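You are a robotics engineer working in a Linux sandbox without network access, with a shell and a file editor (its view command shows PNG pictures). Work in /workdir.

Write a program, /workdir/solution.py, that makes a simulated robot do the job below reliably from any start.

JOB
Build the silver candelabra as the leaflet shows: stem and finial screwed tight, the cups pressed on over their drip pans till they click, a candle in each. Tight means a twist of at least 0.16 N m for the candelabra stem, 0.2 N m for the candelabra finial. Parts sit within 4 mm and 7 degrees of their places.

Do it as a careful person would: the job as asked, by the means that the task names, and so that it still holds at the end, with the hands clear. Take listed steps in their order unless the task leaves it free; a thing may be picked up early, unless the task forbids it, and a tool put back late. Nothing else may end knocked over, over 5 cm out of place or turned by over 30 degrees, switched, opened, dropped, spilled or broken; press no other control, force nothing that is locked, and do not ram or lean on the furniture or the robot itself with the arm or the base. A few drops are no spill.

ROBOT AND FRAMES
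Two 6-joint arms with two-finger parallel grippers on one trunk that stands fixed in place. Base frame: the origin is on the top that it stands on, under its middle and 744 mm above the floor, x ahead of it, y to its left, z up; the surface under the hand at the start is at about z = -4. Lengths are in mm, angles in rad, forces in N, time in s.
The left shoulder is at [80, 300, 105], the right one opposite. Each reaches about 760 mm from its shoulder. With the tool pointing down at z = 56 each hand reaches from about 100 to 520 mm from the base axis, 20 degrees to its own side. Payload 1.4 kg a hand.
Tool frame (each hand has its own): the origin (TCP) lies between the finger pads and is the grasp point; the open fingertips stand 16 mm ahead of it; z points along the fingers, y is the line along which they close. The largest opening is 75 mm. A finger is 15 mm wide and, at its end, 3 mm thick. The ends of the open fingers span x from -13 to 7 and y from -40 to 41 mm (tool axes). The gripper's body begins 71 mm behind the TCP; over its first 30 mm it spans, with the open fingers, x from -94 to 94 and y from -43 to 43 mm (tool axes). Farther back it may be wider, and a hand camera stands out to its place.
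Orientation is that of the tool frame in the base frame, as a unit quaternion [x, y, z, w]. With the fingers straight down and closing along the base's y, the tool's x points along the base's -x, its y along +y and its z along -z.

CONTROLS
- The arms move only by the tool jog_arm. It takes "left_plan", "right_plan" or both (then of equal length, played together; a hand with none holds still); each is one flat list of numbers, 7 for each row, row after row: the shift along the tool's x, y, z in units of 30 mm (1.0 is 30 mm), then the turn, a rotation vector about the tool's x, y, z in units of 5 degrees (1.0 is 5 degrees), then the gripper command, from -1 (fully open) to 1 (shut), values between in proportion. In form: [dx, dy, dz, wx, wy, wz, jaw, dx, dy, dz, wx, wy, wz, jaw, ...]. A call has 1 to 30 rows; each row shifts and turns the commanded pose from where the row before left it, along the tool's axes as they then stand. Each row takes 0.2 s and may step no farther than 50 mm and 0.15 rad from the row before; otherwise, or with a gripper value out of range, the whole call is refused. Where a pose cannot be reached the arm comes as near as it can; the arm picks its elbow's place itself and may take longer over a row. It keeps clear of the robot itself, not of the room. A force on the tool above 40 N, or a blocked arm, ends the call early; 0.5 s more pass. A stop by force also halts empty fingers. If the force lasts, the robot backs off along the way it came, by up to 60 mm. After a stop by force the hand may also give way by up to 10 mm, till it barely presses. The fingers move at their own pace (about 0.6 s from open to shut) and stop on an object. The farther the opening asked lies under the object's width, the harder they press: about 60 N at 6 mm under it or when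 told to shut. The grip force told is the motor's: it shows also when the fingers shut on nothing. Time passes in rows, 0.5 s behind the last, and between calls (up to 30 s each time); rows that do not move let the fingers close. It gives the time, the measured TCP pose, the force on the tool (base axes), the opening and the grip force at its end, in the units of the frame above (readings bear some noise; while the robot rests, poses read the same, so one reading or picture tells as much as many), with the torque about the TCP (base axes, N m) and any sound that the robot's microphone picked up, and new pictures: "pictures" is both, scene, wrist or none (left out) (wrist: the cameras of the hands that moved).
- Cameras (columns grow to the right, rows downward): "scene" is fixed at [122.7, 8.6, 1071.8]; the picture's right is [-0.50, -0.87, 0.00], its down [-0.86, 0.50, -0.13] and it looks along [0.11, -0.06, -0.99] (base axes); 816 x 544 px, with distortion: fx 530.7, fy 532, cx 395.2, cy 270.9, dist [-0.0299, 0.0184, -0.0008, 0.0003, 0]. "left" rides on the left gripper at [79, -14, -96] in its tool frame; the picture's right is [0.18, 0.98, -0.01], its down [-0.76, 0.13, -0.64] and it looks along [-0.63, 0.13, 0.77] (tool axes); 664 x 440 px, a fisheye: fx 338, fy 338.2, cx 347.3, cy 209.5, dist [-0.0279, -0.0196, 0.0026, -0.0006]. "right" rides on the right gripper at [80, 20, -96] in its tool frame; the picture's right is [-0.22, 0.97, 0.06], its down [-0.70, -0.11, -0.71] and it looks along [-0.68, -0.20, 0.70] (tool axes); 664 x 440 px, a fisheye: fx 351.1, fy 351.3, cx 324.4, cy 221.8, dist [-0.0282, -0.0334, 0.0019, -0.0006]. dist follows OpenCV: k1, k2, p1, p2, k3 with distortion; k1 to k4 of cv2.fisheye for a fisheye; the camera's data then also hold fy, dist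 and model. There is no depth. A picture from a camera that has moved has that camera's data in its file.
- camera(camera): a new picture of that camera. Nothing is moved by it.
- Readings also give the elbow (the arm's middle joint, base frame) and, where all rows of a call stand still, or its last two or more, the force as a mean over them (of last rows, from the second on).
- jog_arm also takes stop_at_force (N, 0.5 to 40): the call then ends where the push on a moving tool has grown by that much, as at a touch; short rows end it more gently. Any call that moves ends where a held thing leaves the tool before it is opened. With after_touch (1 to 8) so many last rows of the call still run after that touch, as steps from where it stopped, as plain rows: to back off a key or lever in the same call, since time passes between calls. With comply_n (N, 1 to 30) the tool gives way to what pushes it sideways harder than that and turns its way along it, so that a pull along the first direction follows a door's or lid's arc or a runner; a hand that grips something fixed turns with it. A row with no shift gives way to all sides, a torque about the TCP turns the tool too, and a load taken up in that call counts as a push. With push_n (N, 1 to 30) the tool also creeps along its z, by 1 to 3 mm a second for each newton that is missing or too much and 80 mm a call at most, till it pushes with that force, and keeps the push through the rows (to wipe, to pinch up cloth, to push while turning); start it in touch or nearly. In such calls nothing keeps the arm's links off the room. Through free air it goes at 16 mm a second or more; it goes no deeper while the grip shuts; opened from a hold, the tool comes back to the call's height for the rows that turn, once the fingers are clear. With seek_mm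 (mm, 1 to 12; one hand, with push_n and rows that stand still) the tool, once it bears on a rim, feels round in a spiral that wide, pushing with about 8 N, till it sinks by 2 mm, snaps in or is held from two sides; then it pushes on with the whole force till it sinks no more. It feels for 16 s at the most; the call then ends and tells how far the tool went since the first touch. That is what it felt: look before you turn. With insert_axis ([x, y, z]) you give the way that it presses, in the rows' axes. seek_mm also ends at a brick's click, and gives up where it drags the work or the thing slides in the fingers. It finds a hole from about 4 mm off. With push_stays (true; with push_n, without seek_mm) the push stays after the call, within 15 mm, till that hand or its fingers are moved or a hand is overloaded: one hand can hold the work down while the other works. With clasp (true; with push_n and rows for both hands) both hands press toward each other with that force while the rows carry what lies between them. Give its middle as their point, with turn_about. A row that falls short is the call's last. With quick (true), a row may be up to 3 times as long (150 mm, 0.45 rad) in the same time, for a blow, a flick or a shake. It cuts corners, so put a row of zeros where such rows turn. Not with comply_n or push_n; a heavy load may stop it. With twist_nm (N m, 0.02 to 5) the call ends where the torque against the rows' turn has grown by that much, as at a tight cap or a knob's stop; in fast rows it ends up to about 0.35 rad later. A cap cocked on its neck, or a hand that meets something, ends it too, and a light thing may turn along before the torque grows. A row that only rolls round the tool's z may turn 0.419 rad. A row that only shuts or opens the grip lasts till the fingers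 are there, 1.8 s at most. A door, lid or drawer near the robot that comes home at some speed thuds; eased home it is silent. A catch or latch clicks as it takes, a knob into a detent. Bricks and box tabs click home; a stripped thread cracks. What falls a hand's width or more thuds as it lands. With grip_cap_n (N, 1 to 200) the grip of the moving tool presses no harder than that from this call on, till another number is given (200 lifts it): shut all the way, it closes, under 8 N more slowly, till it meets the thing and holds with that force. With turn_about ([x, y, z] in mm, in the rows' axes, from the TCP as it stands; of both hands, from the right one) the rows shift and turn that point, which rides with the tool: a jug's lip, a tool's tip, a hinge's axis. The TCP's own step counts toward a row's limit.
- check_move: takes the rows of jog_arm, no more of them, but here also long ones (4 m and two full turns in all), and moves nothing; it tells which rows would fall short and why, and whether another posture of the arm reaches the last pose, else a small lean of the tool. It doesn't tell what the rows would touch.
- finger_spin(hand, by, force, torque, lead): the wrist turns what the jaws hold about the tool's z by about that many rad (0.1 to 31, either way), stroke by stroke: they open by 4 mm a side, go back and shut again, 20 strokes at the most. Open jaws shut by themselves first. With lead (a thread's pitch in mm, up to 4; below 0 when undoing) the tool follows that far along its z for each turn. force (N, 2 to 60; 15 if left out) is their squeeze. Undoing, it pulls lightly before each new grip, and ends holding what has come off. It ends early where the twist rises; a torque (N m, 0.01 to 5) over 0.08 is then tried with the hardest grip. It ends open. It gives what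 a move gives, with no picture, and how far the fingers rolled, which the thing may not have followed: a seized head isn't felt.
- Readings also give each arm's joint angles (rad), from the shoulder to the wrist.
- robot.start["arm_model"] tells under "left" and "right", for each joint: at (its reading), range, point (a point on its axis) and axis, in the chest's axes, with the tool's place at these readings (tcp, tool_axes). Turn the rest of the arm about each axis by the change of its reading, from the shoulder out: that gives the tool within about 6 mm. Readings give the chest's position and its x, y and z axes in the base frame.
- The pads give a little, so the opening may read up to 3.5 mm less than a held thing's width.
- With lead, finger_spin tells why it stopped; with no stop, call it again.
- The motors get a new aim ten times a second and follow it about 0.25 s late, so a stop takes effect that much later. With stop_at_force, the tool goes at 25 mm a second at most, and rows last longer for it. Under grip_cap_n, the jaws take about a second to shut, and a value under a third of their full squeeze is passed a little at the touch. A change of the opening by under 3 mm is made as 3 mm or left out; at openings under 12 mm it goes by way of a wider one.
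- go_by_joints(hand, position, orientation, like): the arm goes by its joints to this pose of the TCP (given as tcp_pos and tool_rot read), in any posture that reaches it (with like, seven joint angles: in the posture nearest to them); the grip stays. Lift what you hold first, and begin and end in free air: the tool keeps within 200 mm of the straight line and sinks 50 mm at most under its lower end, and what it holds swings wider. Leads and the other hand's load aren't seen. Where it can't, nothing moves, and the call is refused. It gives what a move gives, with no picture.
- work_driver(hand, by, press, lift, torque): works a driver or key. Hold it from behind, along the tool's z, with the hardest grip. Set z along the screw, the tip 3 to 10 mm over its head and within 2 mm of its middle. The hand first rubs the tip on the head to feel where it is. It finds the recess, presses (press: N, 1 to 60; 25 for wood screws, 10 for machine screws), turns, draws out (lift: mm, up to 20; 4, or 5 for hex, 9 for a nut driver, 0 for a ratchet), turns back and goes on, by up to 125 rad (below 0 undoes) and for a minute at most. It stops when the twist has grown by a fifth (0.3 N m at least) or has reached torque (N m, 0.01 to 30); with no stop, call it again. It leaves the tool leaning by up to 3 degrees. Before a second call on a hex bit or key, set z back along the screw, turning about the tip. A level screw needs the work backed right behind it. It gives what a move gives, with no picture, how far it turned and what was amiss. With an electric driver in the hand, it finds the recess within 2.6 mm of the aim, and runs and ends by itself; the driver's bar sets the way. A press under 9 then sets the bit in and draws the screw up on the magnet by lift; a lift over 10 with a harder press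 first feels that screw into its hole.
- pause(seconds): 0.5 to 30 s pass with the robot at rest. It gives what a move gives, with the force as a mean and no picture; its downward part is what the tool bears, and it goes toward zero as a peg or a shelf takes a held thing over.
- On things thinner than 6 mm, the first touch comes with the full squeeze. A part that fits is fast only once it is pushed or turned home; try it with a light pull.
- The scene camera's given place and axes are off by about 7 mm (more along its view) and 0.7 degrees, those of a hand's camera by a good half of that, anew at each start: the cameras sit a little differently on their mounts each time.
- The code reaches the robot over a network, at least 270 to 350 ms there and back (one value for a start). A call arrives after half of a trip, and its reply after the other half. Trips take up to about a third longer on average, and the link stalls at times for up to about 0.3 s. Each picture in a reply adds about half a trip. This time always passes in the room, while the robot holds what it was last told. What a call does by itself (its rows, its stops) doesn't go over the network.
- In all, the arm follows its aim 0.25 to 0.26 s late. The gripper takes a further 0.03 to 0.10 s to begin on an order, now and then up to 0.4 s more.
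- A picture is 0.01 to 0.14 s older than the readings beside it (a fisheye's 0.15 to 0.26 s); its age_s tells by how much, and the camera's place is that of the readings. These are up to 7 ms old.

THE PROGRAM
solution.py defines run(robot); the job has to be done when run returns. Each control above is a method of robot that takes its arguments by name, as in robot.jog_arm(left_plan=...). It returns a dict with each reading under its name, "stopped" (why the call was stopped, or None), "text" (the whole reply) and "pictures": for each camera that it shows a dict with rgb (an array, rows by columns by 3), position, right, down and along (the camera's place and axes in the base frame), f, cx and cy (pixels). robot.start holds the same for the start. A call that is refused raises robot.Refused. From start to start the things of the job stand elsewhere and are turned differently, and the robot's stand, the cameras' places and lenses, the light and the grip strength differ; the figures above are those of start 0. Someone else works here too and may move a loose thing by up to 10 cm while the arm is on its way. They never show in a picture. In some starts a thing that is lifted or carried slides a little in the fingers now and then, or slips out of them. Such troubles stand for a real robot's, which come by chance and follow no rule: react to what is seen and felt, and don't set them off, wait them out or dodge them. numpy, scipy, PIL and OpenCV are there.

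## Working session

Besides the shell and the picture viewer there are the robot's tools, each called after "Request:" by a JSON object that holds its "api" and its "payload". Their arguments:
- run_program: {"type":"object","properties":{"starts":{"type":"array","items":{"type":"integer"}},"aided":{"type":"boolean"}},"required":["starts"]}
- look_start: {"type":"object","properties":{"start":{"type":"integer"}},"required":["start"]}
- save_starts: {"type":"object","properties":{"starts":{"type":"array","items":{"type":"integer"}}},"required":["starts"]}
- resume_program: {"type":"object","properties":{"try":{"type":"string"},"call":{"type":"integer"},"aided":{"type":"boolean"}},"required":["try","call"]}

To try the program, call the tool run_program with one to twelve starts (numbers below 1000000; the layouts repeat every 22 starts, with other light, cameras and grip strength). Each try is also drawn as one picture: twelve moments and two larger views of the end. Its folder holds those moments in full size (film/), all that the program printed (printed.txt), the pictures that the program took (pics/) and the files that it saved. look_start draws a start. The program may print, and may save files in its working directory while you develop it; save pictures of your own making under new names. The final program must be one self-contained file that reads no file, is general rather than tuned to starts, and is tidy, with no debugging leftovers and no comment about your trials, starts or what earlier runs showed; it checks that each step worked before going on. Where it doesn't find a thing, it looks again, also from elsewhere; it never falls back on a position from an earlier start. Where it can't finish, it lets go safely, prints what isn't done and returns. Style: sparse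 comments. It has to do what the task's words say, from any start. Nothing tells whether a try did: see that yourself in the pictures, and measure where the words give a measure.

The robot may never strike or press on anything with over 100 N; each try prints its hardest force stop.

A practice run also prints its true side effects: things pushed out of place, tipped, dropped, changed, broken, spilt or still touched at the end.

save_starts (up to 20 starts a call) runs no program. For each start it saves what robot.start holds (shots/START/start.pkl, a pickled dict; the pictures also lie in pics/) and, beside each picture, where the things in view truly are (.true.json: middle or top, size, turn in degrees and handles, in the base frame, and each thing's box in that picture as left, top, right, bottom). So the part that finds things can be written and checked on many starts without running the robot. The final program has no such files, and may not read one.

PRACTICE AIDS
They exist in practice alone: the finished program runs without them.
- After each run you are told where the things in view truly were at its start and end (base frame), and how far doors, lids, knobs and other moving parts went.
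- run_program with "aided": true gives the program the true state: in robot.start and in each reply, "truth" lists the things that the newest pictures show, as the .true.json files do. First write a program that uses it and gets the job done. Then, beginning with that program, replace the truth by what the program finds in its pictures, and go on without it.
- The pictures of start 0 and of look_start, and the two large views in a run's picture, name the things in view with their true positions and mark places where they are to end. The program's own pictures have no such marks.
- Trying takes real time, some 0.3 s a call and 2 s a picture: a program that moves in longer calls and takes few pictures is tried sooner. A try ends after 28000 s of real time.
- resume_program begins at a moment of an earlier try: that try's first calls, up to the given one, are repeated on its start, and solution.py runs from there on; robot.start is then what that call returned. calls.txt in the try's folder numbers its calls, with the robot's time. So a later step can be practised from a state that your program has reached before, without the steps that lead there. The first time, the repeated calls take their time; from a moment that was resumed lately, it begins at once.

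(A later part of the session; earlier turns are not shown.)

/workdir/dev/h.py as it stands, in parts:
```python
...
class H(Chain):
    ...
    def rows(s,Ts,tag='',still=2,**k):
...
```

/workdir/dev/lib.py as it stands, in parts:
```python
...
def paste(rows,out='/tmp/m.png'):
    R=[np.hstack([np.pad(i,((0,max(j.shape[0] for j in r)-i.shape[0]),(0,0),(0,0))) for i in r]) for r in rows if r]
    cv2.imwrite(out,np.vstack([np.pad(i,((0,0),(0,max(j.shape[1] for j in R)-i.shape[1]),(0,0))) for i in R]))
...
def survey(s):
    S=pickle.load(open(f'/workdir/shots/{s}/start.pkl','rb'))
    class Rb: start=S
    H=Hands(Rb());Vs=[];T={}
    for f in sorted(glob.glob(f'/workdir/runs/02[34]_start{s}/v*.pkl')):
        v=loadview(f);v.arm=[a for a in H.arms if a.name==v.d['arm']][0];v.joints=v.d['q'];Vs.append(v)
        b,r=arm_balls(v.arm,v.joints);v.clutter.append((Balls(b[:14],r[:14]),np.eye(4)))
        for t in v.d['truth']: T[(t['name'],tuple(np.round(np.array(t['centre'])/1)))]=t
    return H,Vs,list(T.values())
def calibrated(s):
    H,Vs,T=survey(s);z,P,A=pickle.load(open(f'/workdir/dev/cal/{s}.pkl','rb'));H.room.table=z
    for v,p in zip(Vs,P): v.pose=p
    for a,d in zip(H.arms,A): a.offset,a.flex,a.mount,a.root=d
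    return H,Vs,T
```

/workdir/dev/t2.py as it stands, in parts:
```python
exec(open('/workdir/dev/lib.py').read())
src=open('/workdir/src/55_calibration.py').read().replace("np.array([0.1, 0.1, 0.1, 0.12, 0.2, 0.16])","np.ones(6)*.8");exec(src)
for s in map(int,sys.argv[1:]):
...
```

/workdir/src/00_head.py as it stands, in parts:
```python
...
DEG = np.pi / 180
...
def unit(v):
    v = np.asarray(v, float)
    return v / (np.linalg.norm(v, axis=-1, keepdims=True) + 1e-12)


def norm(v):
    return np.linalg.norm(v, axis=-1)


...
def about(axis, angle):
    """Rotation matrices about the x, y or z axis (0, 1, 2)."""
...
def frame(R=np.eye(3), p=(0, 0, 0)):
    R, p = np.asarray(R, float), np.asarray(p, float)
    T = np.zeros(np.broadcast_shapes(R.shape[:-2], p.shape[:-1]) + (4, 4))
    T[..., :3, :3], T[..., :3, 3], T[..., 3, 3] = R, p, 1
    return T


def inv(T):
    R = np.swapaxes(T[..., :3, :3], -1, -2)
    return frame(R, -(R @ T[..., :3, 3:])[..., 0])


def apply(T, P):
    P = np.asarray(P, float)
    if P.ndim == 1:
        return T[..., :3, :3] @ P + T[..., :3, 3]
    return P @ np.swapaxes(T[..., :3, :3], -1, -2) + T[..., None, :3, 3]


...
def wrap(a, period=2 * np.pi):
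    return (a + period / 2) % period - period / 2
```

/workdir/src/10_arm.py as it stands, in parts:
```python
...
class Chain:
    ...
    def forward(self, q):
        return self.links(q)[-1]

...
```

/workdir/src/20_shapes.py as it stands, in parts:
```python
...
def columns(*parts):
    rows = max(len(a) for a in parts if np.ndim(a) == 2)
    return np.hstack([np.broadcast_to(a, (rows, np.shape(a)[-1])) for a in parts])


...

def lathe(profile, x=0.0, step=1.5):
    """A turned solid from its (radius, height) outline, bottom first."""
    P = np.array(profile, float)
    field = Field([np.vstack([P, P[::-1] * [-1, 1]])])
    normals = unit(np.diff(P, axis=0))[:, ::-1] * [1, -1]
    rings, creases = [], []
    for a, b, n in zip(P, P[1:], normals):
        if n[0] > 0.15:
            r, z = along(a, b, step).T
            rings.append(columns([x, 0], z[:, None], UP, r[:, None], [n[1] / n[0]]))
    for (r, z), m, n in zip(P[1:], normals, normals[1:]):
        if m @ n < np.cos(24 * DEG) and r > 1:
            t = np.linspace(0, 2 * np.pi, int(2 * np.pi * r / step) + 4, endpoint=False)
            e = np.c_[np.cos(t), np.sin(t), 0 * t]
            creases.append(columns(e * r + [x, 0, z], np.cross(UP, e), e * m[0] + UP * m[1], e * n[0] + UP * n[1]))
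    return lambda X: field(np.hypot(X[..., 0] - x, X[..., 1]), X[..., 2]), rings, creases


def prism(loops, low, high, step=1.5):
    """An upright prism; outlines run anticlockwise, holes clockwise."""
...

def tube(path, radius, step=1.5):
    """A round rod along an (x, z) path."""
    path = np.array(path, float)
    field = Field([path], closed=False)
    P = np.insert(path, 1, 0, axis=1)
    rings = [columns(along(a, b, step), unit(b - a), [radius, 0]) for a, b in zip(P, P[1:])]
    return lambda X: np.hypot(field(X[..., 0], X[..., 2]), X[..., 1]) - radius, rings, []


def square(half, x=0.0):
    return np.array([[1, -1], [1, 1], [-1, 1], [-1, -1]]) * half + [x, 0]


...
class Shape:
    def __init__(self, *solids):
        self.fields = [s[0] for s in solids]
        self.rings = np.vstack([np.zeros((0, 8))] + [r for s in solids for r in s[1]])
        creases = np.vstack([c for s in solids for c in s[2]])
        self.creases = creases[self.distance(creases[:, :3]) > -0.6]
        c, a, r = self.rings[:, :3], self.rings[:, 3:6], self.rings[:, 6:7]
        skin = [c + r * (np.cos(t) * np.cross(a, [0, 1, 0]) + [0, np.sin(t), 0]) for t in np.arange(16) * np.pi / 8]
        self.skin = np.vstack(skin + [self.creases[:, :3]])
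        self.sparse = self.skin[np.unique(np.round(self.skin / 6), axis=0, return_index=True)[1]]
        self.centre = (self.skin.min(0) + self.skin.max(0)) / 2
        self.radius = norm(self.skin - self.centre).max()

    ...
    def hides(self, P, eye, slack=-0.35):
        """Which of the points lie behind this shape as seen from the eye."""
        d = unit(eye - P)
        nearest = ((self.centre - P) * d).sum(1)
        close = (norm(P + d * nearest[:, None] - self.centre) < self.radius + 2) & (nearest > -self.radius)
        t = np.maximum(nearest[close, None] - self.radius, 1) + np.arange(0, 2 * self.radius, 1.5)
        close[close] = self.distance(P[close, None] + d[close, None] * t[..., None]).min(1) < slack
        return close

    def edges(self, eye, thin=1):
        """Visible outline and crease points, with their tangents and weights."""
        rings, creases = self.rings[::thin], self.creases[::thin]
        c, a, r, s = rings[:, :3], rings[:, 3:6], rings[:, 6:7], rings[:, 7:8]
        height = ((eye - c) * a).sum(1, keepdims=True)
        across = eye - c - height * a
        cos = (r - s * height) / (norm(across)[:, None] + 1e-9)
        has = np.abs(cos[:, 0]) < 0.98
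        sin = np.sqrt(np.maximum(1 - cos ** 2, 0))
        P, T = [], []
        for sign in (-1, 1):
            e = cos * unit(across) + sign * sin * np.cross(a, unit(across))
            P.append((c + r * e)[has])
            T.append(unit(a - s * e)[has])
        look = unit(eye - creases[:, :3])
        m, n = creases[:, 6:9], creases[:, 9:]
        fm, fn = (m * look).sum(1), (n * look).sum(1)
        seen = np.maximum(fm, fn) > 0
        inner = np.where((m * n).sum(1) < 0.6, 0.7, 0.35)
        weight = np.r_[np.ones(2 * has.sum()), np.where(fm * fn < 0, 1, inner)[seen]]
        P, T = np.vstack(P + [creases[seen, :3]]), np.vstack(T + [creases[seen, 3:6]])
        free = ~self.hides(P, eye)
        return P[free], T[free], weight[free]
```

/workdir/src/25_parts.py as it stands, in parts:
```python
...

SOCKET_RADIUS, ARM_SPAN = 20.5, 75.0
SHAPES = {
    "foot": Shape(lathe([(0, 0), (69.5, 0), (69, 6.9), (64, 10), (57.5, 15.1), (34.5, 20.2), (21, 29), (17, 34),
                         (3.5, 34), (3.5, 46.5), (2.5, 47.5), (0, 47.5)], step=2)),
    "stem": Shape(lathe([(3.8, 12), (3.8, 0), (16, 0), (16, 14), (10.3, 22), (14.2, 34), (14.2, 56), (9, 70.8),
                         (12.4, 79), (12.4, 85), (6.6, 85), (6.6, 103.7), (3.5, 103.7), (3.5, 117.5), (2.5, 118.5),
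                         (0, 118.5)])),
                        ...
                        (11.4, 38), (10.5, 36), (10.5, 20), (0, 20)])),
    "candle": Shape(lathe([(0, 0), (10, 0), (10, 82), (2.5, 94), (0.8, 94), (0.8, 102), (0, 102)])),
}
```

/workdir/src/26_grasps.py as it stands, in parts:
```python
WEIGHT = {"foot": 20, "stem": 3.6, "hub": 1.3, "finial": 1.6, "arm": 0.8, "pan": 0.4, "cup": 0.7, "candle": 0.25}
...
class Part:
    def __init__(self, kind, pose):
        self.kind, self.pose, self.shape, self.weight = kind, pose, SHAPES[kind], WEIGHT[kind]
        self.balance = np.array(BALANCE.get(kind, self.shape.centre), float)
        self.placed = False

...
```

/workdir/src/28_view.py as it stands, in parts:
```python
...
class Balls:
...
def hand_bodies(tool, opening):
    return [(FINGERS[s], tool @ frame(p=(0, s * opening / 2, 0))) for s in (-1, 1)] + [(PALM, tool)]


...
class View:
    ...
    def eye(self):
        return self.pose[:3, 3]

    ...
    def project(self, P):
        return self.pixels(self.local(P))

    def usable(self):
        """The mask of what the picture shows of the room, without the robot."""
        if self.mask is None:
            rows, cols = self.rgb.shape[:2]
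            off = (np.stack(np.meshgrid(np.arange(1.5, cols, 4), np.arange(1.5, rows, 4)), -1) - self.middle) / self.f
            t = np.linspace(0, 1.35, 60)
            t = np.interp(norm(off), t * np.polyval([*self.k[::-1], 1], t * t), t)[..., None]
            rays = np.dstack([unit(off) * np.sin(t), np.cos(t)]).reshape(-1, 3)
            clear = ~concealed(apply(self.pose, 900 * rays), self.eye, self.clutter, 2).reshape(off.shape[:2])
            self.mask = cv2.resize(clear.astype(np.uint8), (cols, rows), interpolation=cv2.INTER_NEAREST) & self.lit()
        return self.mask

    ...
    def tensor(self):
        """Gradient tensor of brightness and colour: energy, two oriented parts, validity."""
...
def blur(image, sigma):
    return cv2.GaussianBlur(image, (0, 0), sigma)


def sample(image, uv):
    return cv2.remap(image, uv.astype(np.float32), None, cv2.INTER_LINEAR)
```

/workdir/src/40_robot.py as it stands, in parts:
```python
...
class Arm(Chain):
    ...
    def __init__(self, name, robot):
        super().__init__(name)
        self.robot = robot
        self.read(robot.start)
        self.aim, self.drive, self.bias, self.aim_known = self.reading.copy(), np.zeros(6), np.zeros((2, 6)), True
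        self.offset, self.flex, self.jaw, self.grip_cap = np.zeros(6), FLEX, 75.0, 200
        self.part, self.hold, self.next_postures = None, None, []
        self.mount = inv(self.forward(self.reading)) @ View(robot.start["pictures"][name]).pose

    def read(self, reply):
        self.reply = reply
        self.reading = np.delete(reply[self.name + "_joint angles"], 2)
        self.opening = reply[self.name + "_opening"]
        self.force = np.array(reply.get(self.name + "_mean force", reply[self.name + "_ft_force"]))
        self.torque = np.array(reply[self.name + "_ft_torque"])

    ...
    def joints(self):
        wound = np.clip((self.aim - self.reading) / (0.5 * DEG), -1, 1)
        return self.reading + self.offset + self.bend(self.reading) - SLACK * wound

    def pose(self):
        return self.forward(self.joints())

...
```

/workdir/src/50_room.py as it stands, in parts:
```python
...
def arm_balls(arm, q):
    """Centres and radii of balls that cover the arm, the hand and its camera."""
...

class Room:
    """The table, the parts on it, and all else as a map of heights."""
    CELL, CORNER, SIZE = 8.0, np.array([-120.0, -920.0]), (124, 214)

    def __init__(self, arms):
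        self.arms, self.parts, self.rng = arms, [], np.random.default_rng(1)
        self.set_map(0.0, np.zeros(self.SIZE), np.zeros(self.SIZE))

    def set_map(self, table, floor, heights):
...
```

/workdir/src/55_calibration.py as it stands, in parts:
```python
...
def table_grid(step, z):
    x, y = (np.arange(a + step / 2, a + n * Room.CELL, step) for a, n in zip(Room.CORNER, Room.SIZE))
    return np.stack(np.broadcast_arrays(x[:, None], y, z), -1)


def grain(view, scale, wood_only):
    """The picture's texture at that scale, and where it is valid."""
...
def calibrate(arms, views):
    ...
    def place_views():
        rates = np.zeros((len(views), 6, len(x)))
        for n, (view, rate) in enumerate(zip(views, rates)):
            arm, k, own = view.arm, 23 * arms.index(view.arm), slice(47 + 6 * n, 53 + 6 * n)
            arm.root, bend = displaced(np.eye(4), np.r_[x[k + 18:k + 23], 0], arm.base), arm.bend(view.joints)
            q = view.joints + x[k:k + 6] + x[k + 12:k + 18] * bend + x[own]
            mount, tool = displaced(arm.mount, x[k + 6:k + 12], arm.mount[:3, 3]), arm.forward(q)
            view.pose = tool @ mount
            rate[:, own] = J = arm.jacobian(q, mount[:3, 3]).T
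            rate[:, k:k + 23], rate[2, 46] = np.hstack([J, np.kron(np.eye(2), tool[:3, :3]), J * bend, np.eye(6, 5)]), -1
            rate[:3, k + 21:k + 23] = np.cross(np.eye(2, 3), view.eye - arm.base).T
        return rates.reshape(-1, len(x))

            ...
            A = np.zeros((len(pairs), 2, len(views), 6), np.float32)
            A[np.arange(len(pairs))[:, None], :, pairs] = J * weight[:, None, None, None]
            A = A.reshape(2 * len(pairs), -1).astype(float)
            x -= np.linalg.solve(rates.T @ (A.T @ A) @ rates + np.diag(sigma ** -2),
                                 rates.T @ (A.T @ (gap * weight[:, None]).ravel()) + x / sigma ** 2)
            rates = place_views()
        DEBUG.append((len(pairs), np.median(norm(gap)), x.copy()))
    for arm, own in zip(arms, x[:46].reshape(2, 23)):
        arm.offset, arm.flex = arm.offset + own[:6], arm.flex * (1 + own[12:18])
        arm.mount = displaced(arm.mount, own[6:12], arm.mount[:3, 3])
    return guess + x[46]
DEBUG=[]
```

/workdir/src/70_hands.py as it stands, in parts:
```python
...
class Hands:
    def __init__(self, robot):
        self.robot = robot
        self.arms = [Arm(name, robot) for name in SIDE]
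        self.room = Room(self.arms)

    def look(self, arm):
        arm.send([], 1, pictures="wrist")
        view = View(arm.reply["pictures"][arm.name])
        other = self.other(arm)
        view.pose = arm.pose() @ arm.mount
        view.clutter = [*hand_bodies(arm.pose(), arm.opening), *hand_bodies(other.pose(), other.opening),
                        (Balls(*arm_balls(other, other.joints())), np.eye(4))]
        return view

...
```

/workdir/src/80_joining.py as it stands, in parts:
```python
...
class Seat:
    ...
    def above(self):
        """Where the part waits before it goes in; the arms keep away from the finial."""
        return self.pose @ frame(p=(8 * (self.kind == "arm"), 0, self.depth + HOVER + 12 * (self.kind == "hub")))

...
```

View /tmp/m.png

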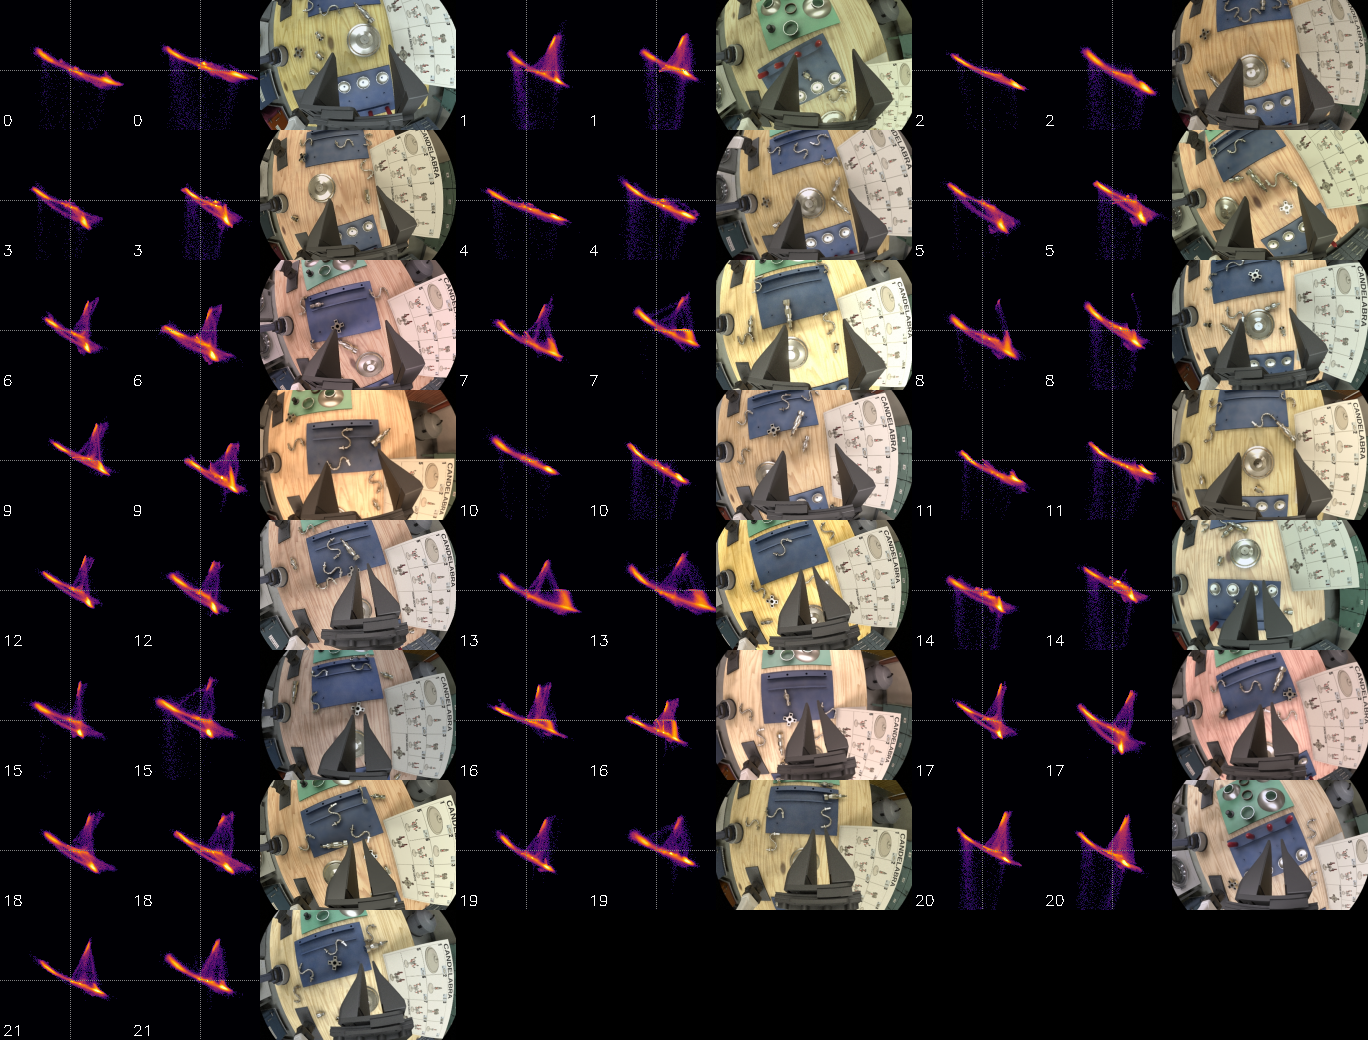

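```bash
cd /workdir && export OMP_NUM_THREADS=1 && cat > src/56_ground.py <<'E'


# ---------------------------------------------------------------- telling things from the ground

def tones(view):
    """Log brightness, red over green and blue over green, with the hand's grey as neutral."""
    L = np.log(blur(view.rgb.astype(np.float32), 0.7) + 10)
    return np.dstack([L[..., 1], L[..., 0] - L[..., 1], L[..., 2] - L[..., 1]]) - view.arm.cast


def weights(view, P):
    """Where the points lie in the picture, and how well it shows them from above."""
    uv, rays = view.project(P), view.eye - P
    return uv, sample(view.usable(), uv) * np.maximum(unit(rays)[..., 2], 0) ** 2 * np.minimum(300 / norm(rays), 1.5)


class Ground:
    """The looks of the table, the trays and the mats, learnt from pictures."""
    STEP = 2
    LOW, BIN, BINS = np.array([2.2, -0.9, -1.1]), np.array([0.08, 0.015, 0.02]), np.array([44, 110, 100])

    def __init__(self, arms, views, table):
        for arm in arms:
            own = [v for v in views if v.arm is arm]
            palm = own[0].project(apply(own[0].clutter[2][1], [[(8, y, z) for y in range(-20, 21, 4) for z in (-56, -66, -76)]]))
            arm.cast += np.median([sample(tones(v), palm)[0] for v in own], axis=(0, 1)) * [0, 1, 1]
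        P = table_grid(self.STEP, table).astype(np.float32)
        total = np.zeros(P.shape[:2] + (7,), np.float32)
        for view in views:
            uv, w = weights(view, P)
            t, (_, red, blue) = sample(grain(view, 1.2, False)[..., 0], uv), np.moveaxis(sample(tones(view), uv), -1, 0)
            total += np.dstack([w * 0 + 1, w, t, w * t * t, (blue - red > 0.2) & (blue > 0.08), (red < -0.14) & (blue < 0.03), t * t]) * w[..., None]
        w, ww, t, tt, blue, green, _ = np.moveaxis(total, -1, 0)
        agreement = blur(t * t - tt, 3) / (blur(w * w - ww, 3) + 0.02)
        self.blue, self.green = blue / (w + 0.05), green / (w + 0.05)
        self.agreement = agreement
E
cat > dev/t6.py <<'E'
exec(open('/workdir/dev/lib.py').read())
R=[]
for s in map(int,sys.argv[1:]):
    H,Vs,T=calibrated(s)
    for a in H.arms: a.cast=np.zeros(3,np.float32)
    t=time.time();G=Ground(H.arms,Vs,H.room.table);print(time.time()-t,[a.cast for a in H.arms])
    R.append(np.clip(np.dstack([G.blue,G.green,G.agreement])*255,0,255).astype(np.uint8)[::-1,::-1])
paste([R[i:i+2] for i in range(0,len(R),2)])
E
python3 dev/t6.py 7 9 15 16
```

```text
4.086847305297852 [array([ 0.  ,  0.11, -0.04], dtype=float32), array([ 0.  ,  0.02, -0.18], dtype=float32)]
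3.8615524768829346 [array([ 0.  ,  0.  , -0.21], dtype=float32), array([ 0.  ,  0.16, -0.17], dtype=float32)]
3.4295473098754883 [array([ 0.  ,  0.01, -0.05], dtype=float32), array([ 0.  ,  0.01, -0.05], dtype=float32)]
3.5017313957214355 [array([ 0.  ,  0.03, -0.11], dtype=float32), array([ 0.  ,  0.12, -0.1 ], dtype=float32)]
```

View /tmp/m.png

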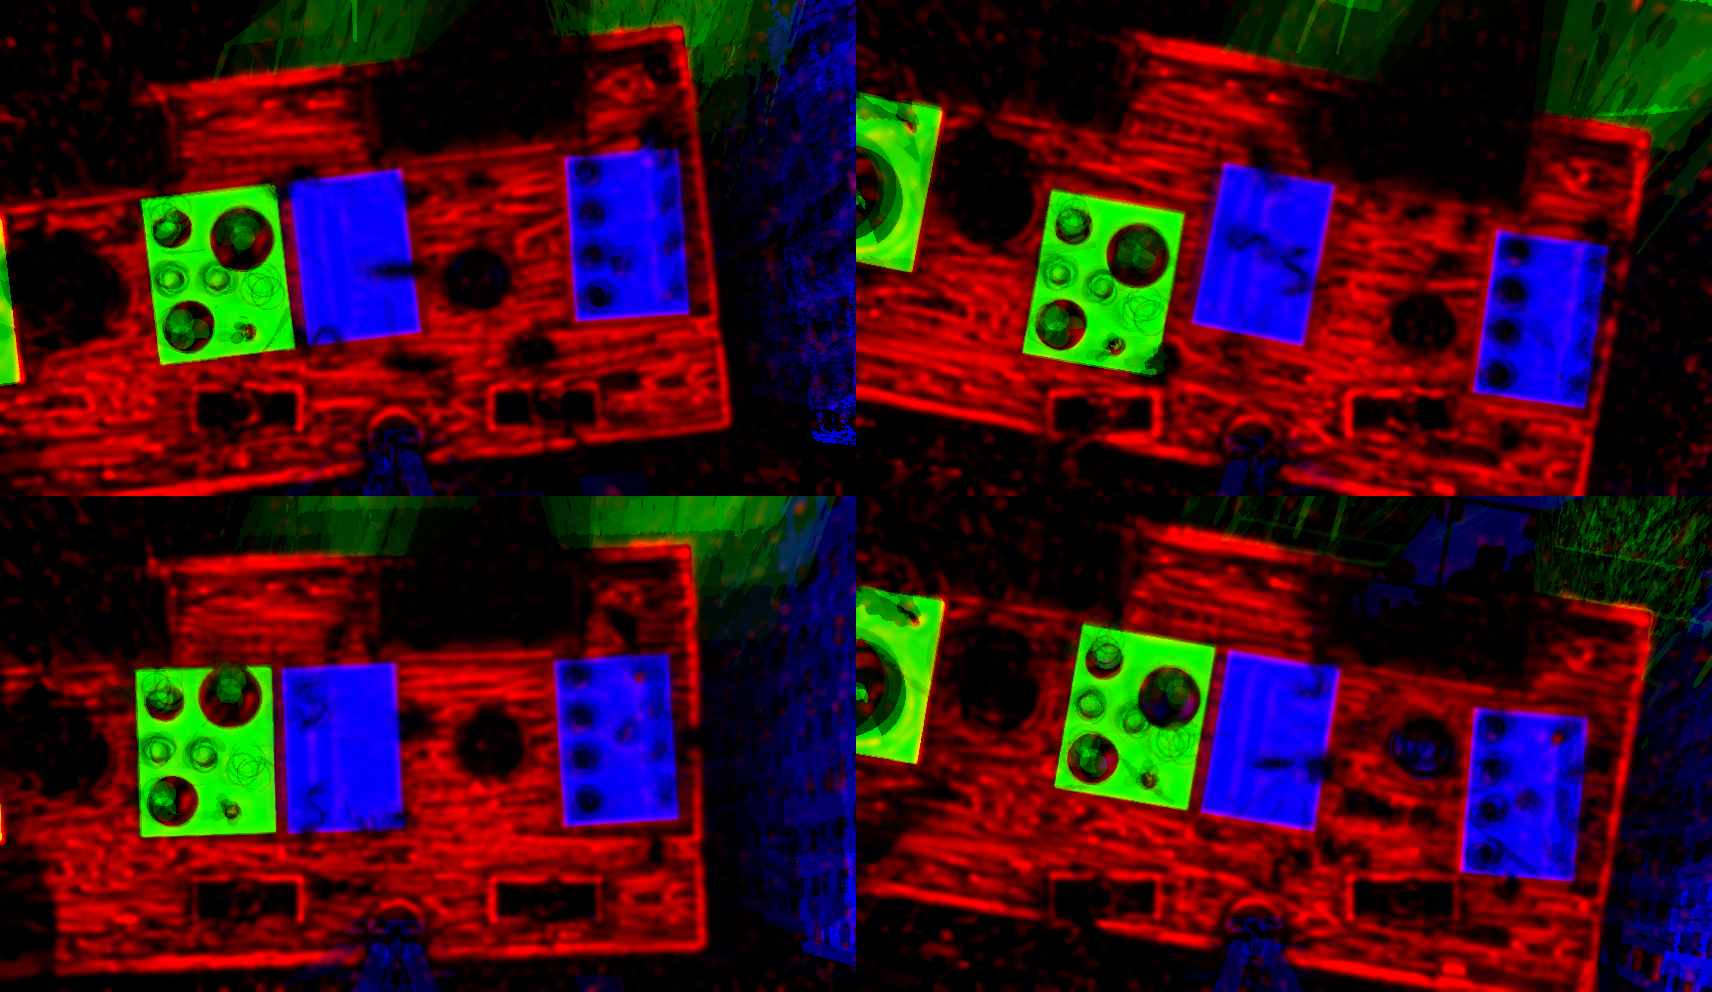

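```bash
cd /workdir && export OMP_NUM_THREADS=1 && cat > dev/t7.py <<'E'
exec(open('/workdir/dev/lib.py').read())
H,Vs,T=calibrated(13)
for a in H.arms: a.cast=np.zeros(3,np.float32)
G=Ground(H.arms,Vs,H.room.table);lab,n=ndimage.label(G.blue>.6);rows=[]
for k in np.argsort(-np.bincount(lab.ravel()))[1:3]:
    c,sz,ang=cv2.minAreaRect((np.argwhere(lab==k)*2+1+Room.CORNER).astype(np.float32));ang=wrap(ang+90*(sz[0]<sz[1]),180);print(c,sz,ang);row=[]
    for z in (8,18,28):
        X,Y=np.meshgrid(np.arange(-170,170,.65),np.arange(-120,120,.65));P=apply(frame(about(2,ang*DEG),[*c,H.room.table+z]),np.dstack([X,Y,0*X]));A=0;W=0
        for v in Vs:
            uv,w=weights(v,P);A=A+sample(v.rgb,uv)*w[...,None];W=W+w[...,None]
        im=np.clip((A/W)[...,::-1]*2-60,0,255).astype(np.uint8).copy()
        for x in range(-160,161,20): cv2.putText(im,str(x//10),(int((x+170)/.65)-3,18),0,.33,(0,0,255));im[:6,int((x+170)/.65)]=(0,0,255)
        for y in range(-100,101,20): cv2.putText(im,str(y//10),(7,int((y+120)/.65)+3),0,.33,(0,0,255));im[int((y+120)/.65),:6]=(0,0,255)
        row.append(im)
    rows.append(row)
paste(rows)
E
python3 dev/t7.py
```

```text
(354.098388671875, 47.91803741455078) (329.731201171875, 228.3311767578125) 5.19442892074585
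(384.02630615234375, -504.0249328613281) (328.8663024902344, 227.4636993408203) 1.468800663948059
```

View /tmp/m.png

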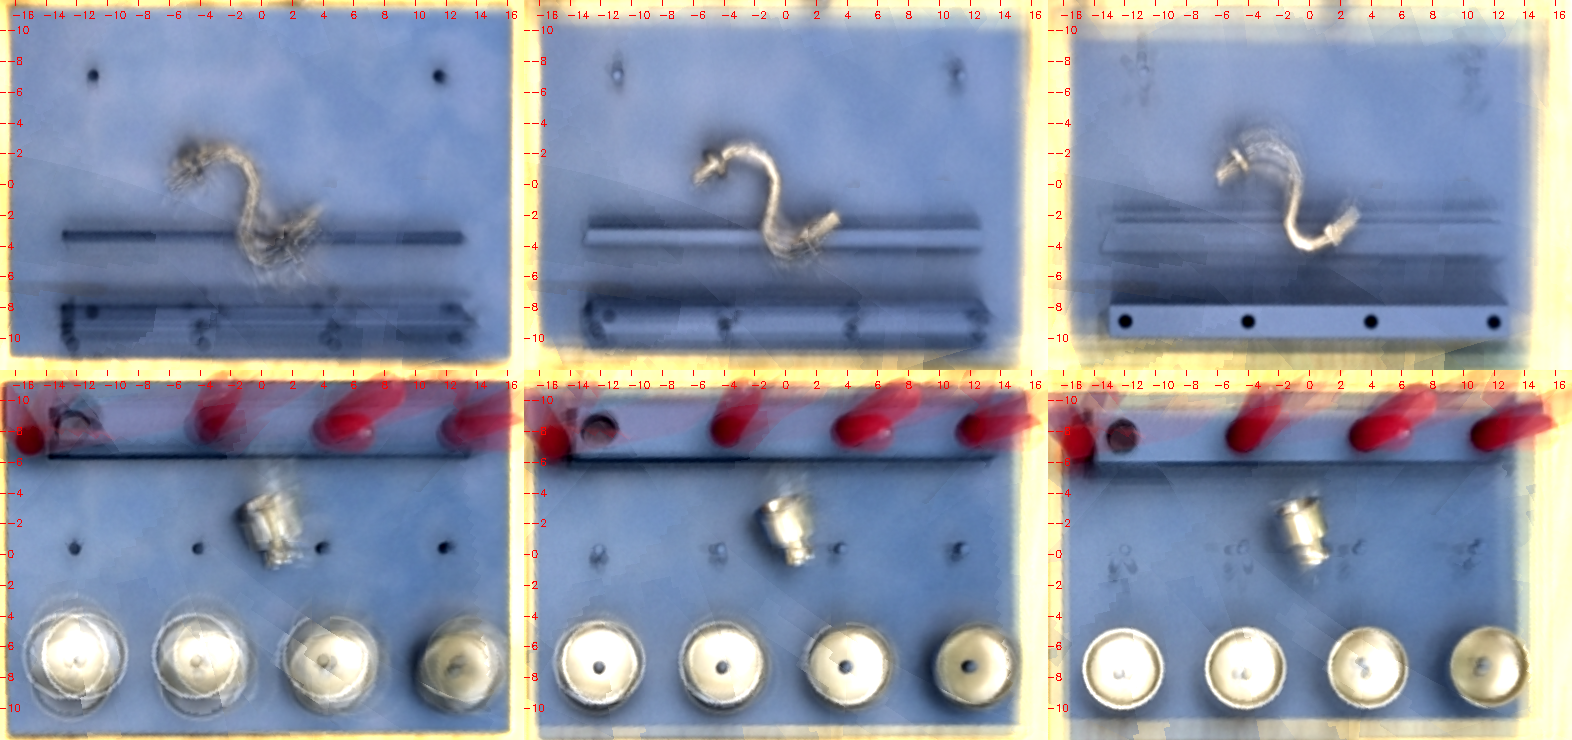

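```bash
cd /workdir && export OMP_NUM_THREADS=1
cat > dev/t8.py <<'E'
exec(open('/workdir/dev/lib.py').read())
rows=[]
for s,x0,y0 in ((15,50,-170),(16,60,-400),(20,420,-560),(4,250,-230)):
    H,Vs,T=calibrated(s)
    for a in H.arms: a.cast=np.zeros(3,np.float32)
    G=Ground(H.arms,Vs,H.room.table);X,Y=np.meshgrid(np.arange(x0,x0+300,1.),np.arange(y0,y0+400,1.),indexing='ij');P=np.dstack([X,Y,0*X+H.room.table+11]);A=0
    wood=table_grid(2,H.room.table)[cv2.erode((G.agreement>.35).astype(np.uint8),np.ones((3,3)))>0][::3]
    wood=wood[:len(wood)//100*100].reshape(-1,100,3)
    for v in Vs:
        uv,w=weights(v,P)
        if not w.any(): continue
        C=tones(v);u,ww=weights(v,wood);S=sample(C,u)[ww>.1]
        if len(S)<200: continue
        for i in range(3):
            m=S.mean(0);W=np.linalg.cholesky(np.linalg.inv(np.cov(S.T)+1e-5*np.eye(3)));S=S[norm((S-m)@W)<3.5]
        d=norm((C-m)@W).astype(np.float32);fg=np.clip((d-2.5)/2.5,0,1);E=v.tensor()[...,0];L=C[...,0]-m[0]
        A=A+sample(np.dstack([0*L+1,L,L*L,fg,E/(E+4)]).astype(np.float32)[...,:4],uv).astype(float).__mul__(w[...,None]).__array__() @np.eye(4,5)+(sample(E/(E+4),uv)*w)[...,None]*np.eye(5)[4]
    A=A/(A[...,:1]+1e-6);rows.append([np.repeat(np.clip(a*255,0,255).astype(np.uint8)[...,None],3,2) for a in (A[...,1]*.8+.7,3*np.sqrt(np.abs(A[...,2]-A[...,1]**2)),A[...,3],A[...,4]*1.4)])
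paste(rows)
E
python3 dev/t8.py
```

```text
(no output)
```

View /tmp/m.png

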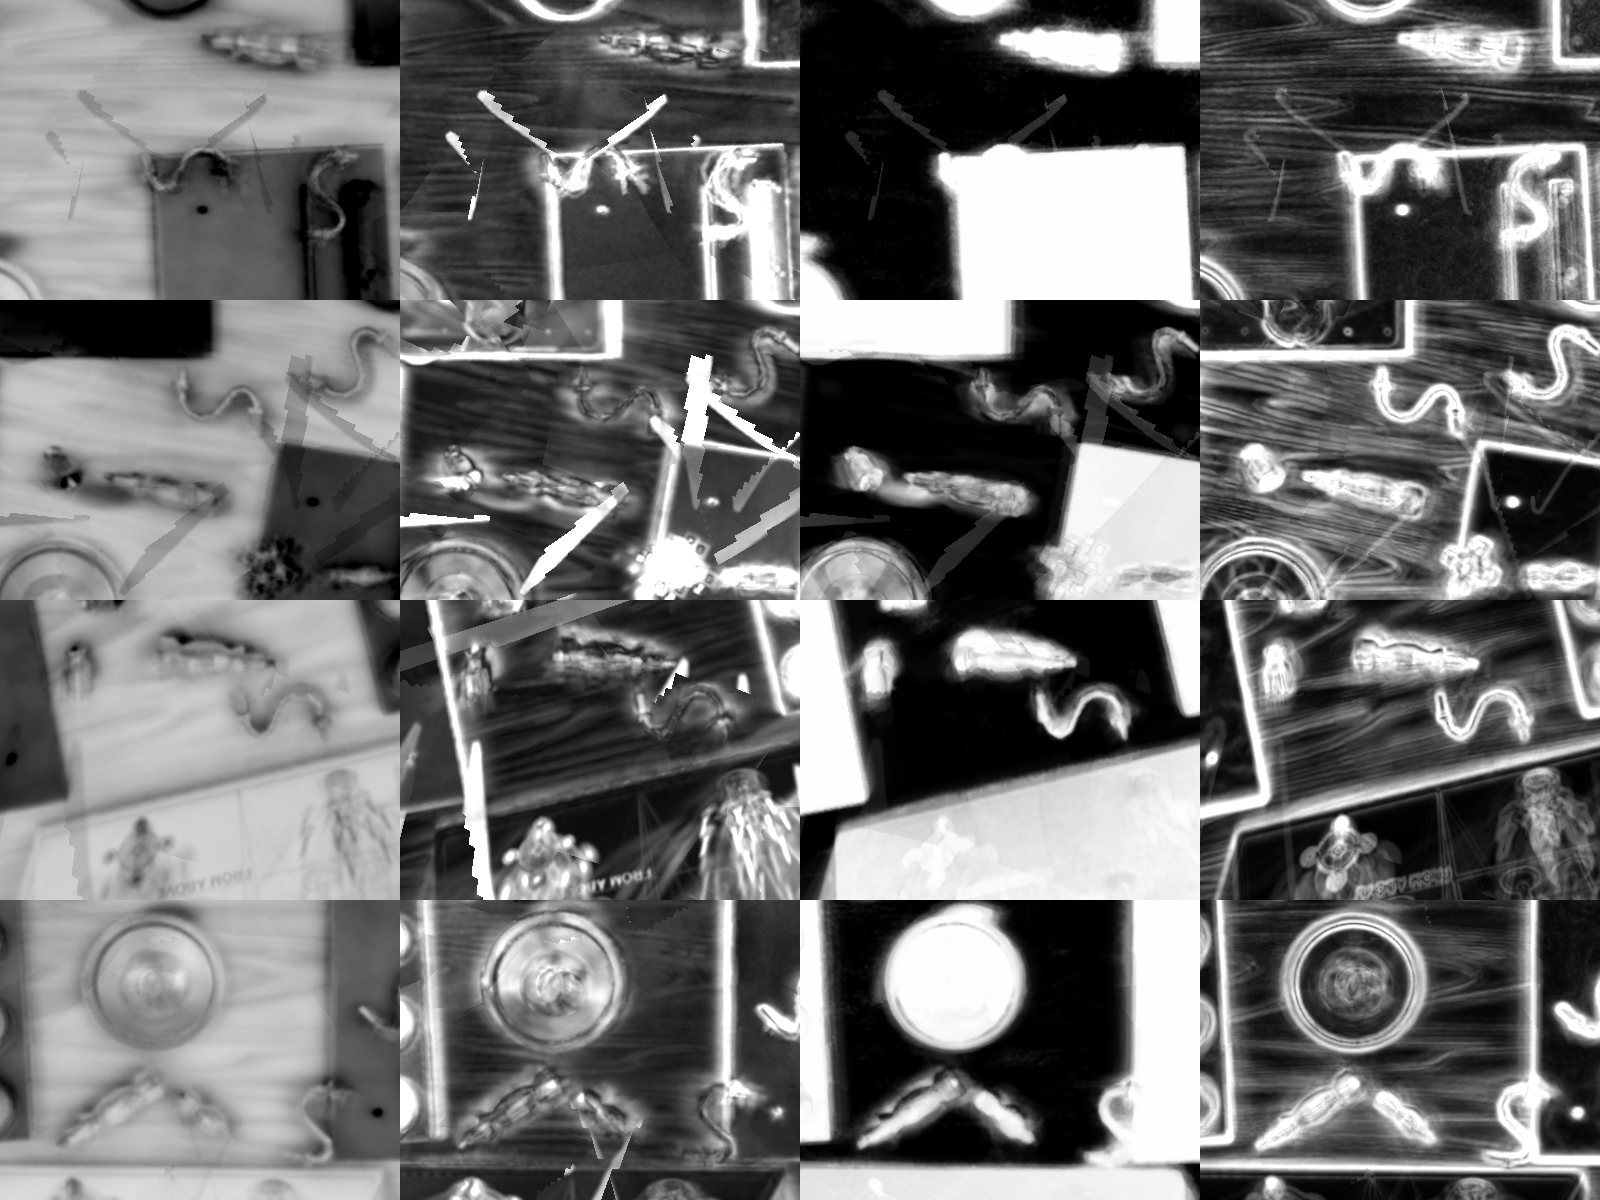

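```bash
cd /workdir && export OMP_NUM_THREADS=1 && python3 - <<'E'
p='src/20_shapes.py';s=open(p).read()
a=s.index('        d = unit(eye - P)\n');b=s.index('    def edges')
s=s[:a]+'''        d = unit(eye - P) + 1e-9
        walls = (self.box[:, None] - P) / d
        enter, leave = np.maximum(walls.min(0).max(1), 1), walls.max(0).min(1)
        close = enter < leave
        if close.any():
            t = np.linspace(enter[close], leave[close], int(min((leave - enter).max() / 1.5, 45)) + 2, axis=1)
            close[close] = self.distance(P[close, None] + d[close, None] * t[..., None]).min(1) < slack
        return close

'''+s[b:]
s=s.replace('''        self.centre = (self.skin.min(0) + self.skin.max(0)) / 2
''','''        self.box = np.array([self.skin.min(0) - 2, self.skin.max(0) + 2])
        self.centre = self.box.mean(0)
''')
s=s.replace('''def tube(''','''def slab(length, y0, y1, low, high):
    """A long box, centred on x."""
    middle, half = np.array([0, y0 + y1, low + high]) / 2, np.array([length, y1 - y0, high - low]) / 2

    def distance(X):
        out = np.abs(X - middle) - half
        return norm(np.maximum(out, 0)) + np.minimum(out.max(-1), 0)
    return distance, [], prism([square(half[:2]) + middle[:2]], low, high, 6)[2]


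def tube(''')
s=s.replace('''def lathe(profile, x=0.0, step=1.5):''','''def lathe(profile, x=0.0, y=0.0, step=1.5):''').replace("columns([x, 0], z[:, None]","columns([x, y], z[:, None]").replace("e * r + [x, 0, z]","e * r + [x, y, z]").replace("X[..., 0] - x, X[..., 1])","X[..., 0] - x, X[..., 1] - y)")
open(p,'w').write(s)
p='src/25_parts.py';s=open(p).read()
s=s.replace('''SOCKET_RADIUS, ARM''','''def pegs(xs, y, top):
    return [lathe([(0, 8), (3.5, 8), (3.5, top), (0, top)], x, y, 4) for x in xs]


SOCKET_RADIUS, ARM''')
s=s.replace('''(0, 102)])),
''','''(0, 102)])),
    "pan tray": Shape(slab(324, -114, 114, 0, 8), slab(274, -93, -59, 8, 26), *pegs((-120, -40, 40, 120), 0, 16)),
    "arm tray": Shape(slab(324, -114, 114, 0, 8), slab(260, 30, 39, 8, 18), slab(260, 79, 99, 8, 28),
                      *pegs((-112, 112), -70, 16)),
''')
open(p,'w').write(s)
p='src/26_grasps.py';s=open(p).read()
s=s.replace('''    def __init__(self, kind, pose):
        self.kind, self.pose, self.shape, self.weight = kind, pose, SHAPES[kind], WEIGHT[kind]''','''    def __init__(self, kind, pose, shape=None):
        self.kind, self.pose, self.shape, self.weight = kind, pose, shape or SHAPES[kind], WEIGHT.get(kind)''')
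open(p,'w').write(s)
p='src/50_room.py';s=open(p).read()
s=s.replace('''class Room:''','''def robot_in(view):
    """The robot's own bodies as they stood for that view."""
    arm, other = view.arm, view.arm.other
    balls, radii = arm_balls(arm, view.joints[0])
    return [*hand_bodies(view.pose @ inv(arm.mount), view.openings[0]), (Balls(balls[:14], radii[:14]), np.eye(4)),
            *hand_bodies(other.forward(view.joints[1]), view.openings[1]),
            (Balls(*arm_balls(other, view.joints[1])), np.eye(4))]


class Room:''')
open(p,'w').write(s)
p='src/70_hands.py';s=open(p).read()
a=s.index('        other = self.other(arm)\n');b=s.index('        return view')
s=s[:a]+'''        view.arm, view.pose = arm, arm.pose() @ arm.mount
        view.joints, view.openings = [arm.joints(), arm.other.joints()], [arm.opening, arm.other.opening]
        view.clutter = robot_in(view)
'''+s[b:]
s=s.replace("        self.room = Room(self.arms)\n","        self.arms[0].other, self.arms[1].other = self.arms[::-1]\n        self.room = Room(self.arms)\n")
open(p,'w').write(s)
p='src/55_calibration.py';s=open(p).read()
s=s.replace("view.joints","view.joints[0]")
s=s.replace('''    return guess + x[46]
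''','''    for view in views:
        view.joints = [view.joints[0] + view.arm.offset, view.joints[1] + view.arm.other.offset]
        view.clutter, view.mask = robot_in(view), None
    return guess + x[46]
''').replace("arm.offset + own[:6]","own[:6]")
open(p,'w').write(s)
p='src/28_view.py';s=open(p).read()
s=s.replace("self.clutter, 2)","self.clutter, 3)")
open(p,'w').write(s)
p='src/40_robot.py';s=open(p).read()
s=s.replace("        self.robot = robot\n","        self.robot, self.other, self.cast = robot, None, np.zeros(3, np.float32)\n")
open(p,'w').write(s)
p='dev/lib.py';s=open(p).read()
s=s.replace("v.joints=v.d['q'];","v.joints=[v.d['q'],v.d['q2']];v.openings=[v.d['opening'],v.d['o2']];").replace("b,r=arm_balls(v.arm,v.joints);v.clutter.append((Balls(b[:14],r[:14]),np.eye(4)))","v.clutter=robot_in(v)")
s=s.replace("a.root=d\n","a.root=d\n    for v in Vs: v.joints=[v.joints[0]+v.arm.offset,v.joints[1]+v.arm.other.offset];v.clutter=robot_in(v)\n")
open(p,'w').write(s)
E
cat > dev/t9.py <<'E'
exec(open('/workdir/dev/lib.py').read())
rows=[]
for s in (16,9):
    H,Vs,T=calibrated(s);G=Ground(H.arms,Vs,H.room.table)
    wood=table_grid(2,H.room.table)[cv2.erode((G.agreement>.35).astype(np.uint8),np.ones((3,3)))>0][::5][None]
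    for v in Vs[10:22]:
        u,ww=weights(v,wood);S=sample(tones(v),u)[ww>.1];print(np.median(S,0),end='')
    print()
    rows.append([cv2.resize(np.where(v.usable()[...,None]>0,v.rgb,v.rgb//2+np.uint8([100,0,0]))[...,::-1],None,fx=.6,fy=.6) for v in (Vs[0],Vs[5],Vs[15],Vs[20])])
paste(rows)
E
python3 dev/t9.py
```

```text
[ 5.58 -0.03 -0.03][ 5.56 -0.03 -0.03][ 5.4   0.04 -0.08][ 5.4   0.02 -0.09][ 5.43  0.   -0.09][ 5.44 -0.   -0.1 ][ 5.46 -0.02 -0.09][ 5.37  0.05 -0.1 ][ 5.46 -0.03 -0.1 ][ 5.47 -0.04 -0.09][ 5.39  0.04 -0.1 ][ 5.45 -0.02 -0.09]
[ 5.43  0.06 -0.11][ 5.42  0.06 -0.11][ 5.31  0.07 -0.12][ 5.3   0.06 -0.12][ 5.32  0.06 -0.12][ 5.23  0.1  -0.13][ 5.26  0.08 -0.12][ 5.31  0.06 -0.12][ 5.28  0.08 -0.12][ 5.31  0.05 -0.12][ 5.34  0.04 -0.12][ 5.29  0.08 -0.12]
```

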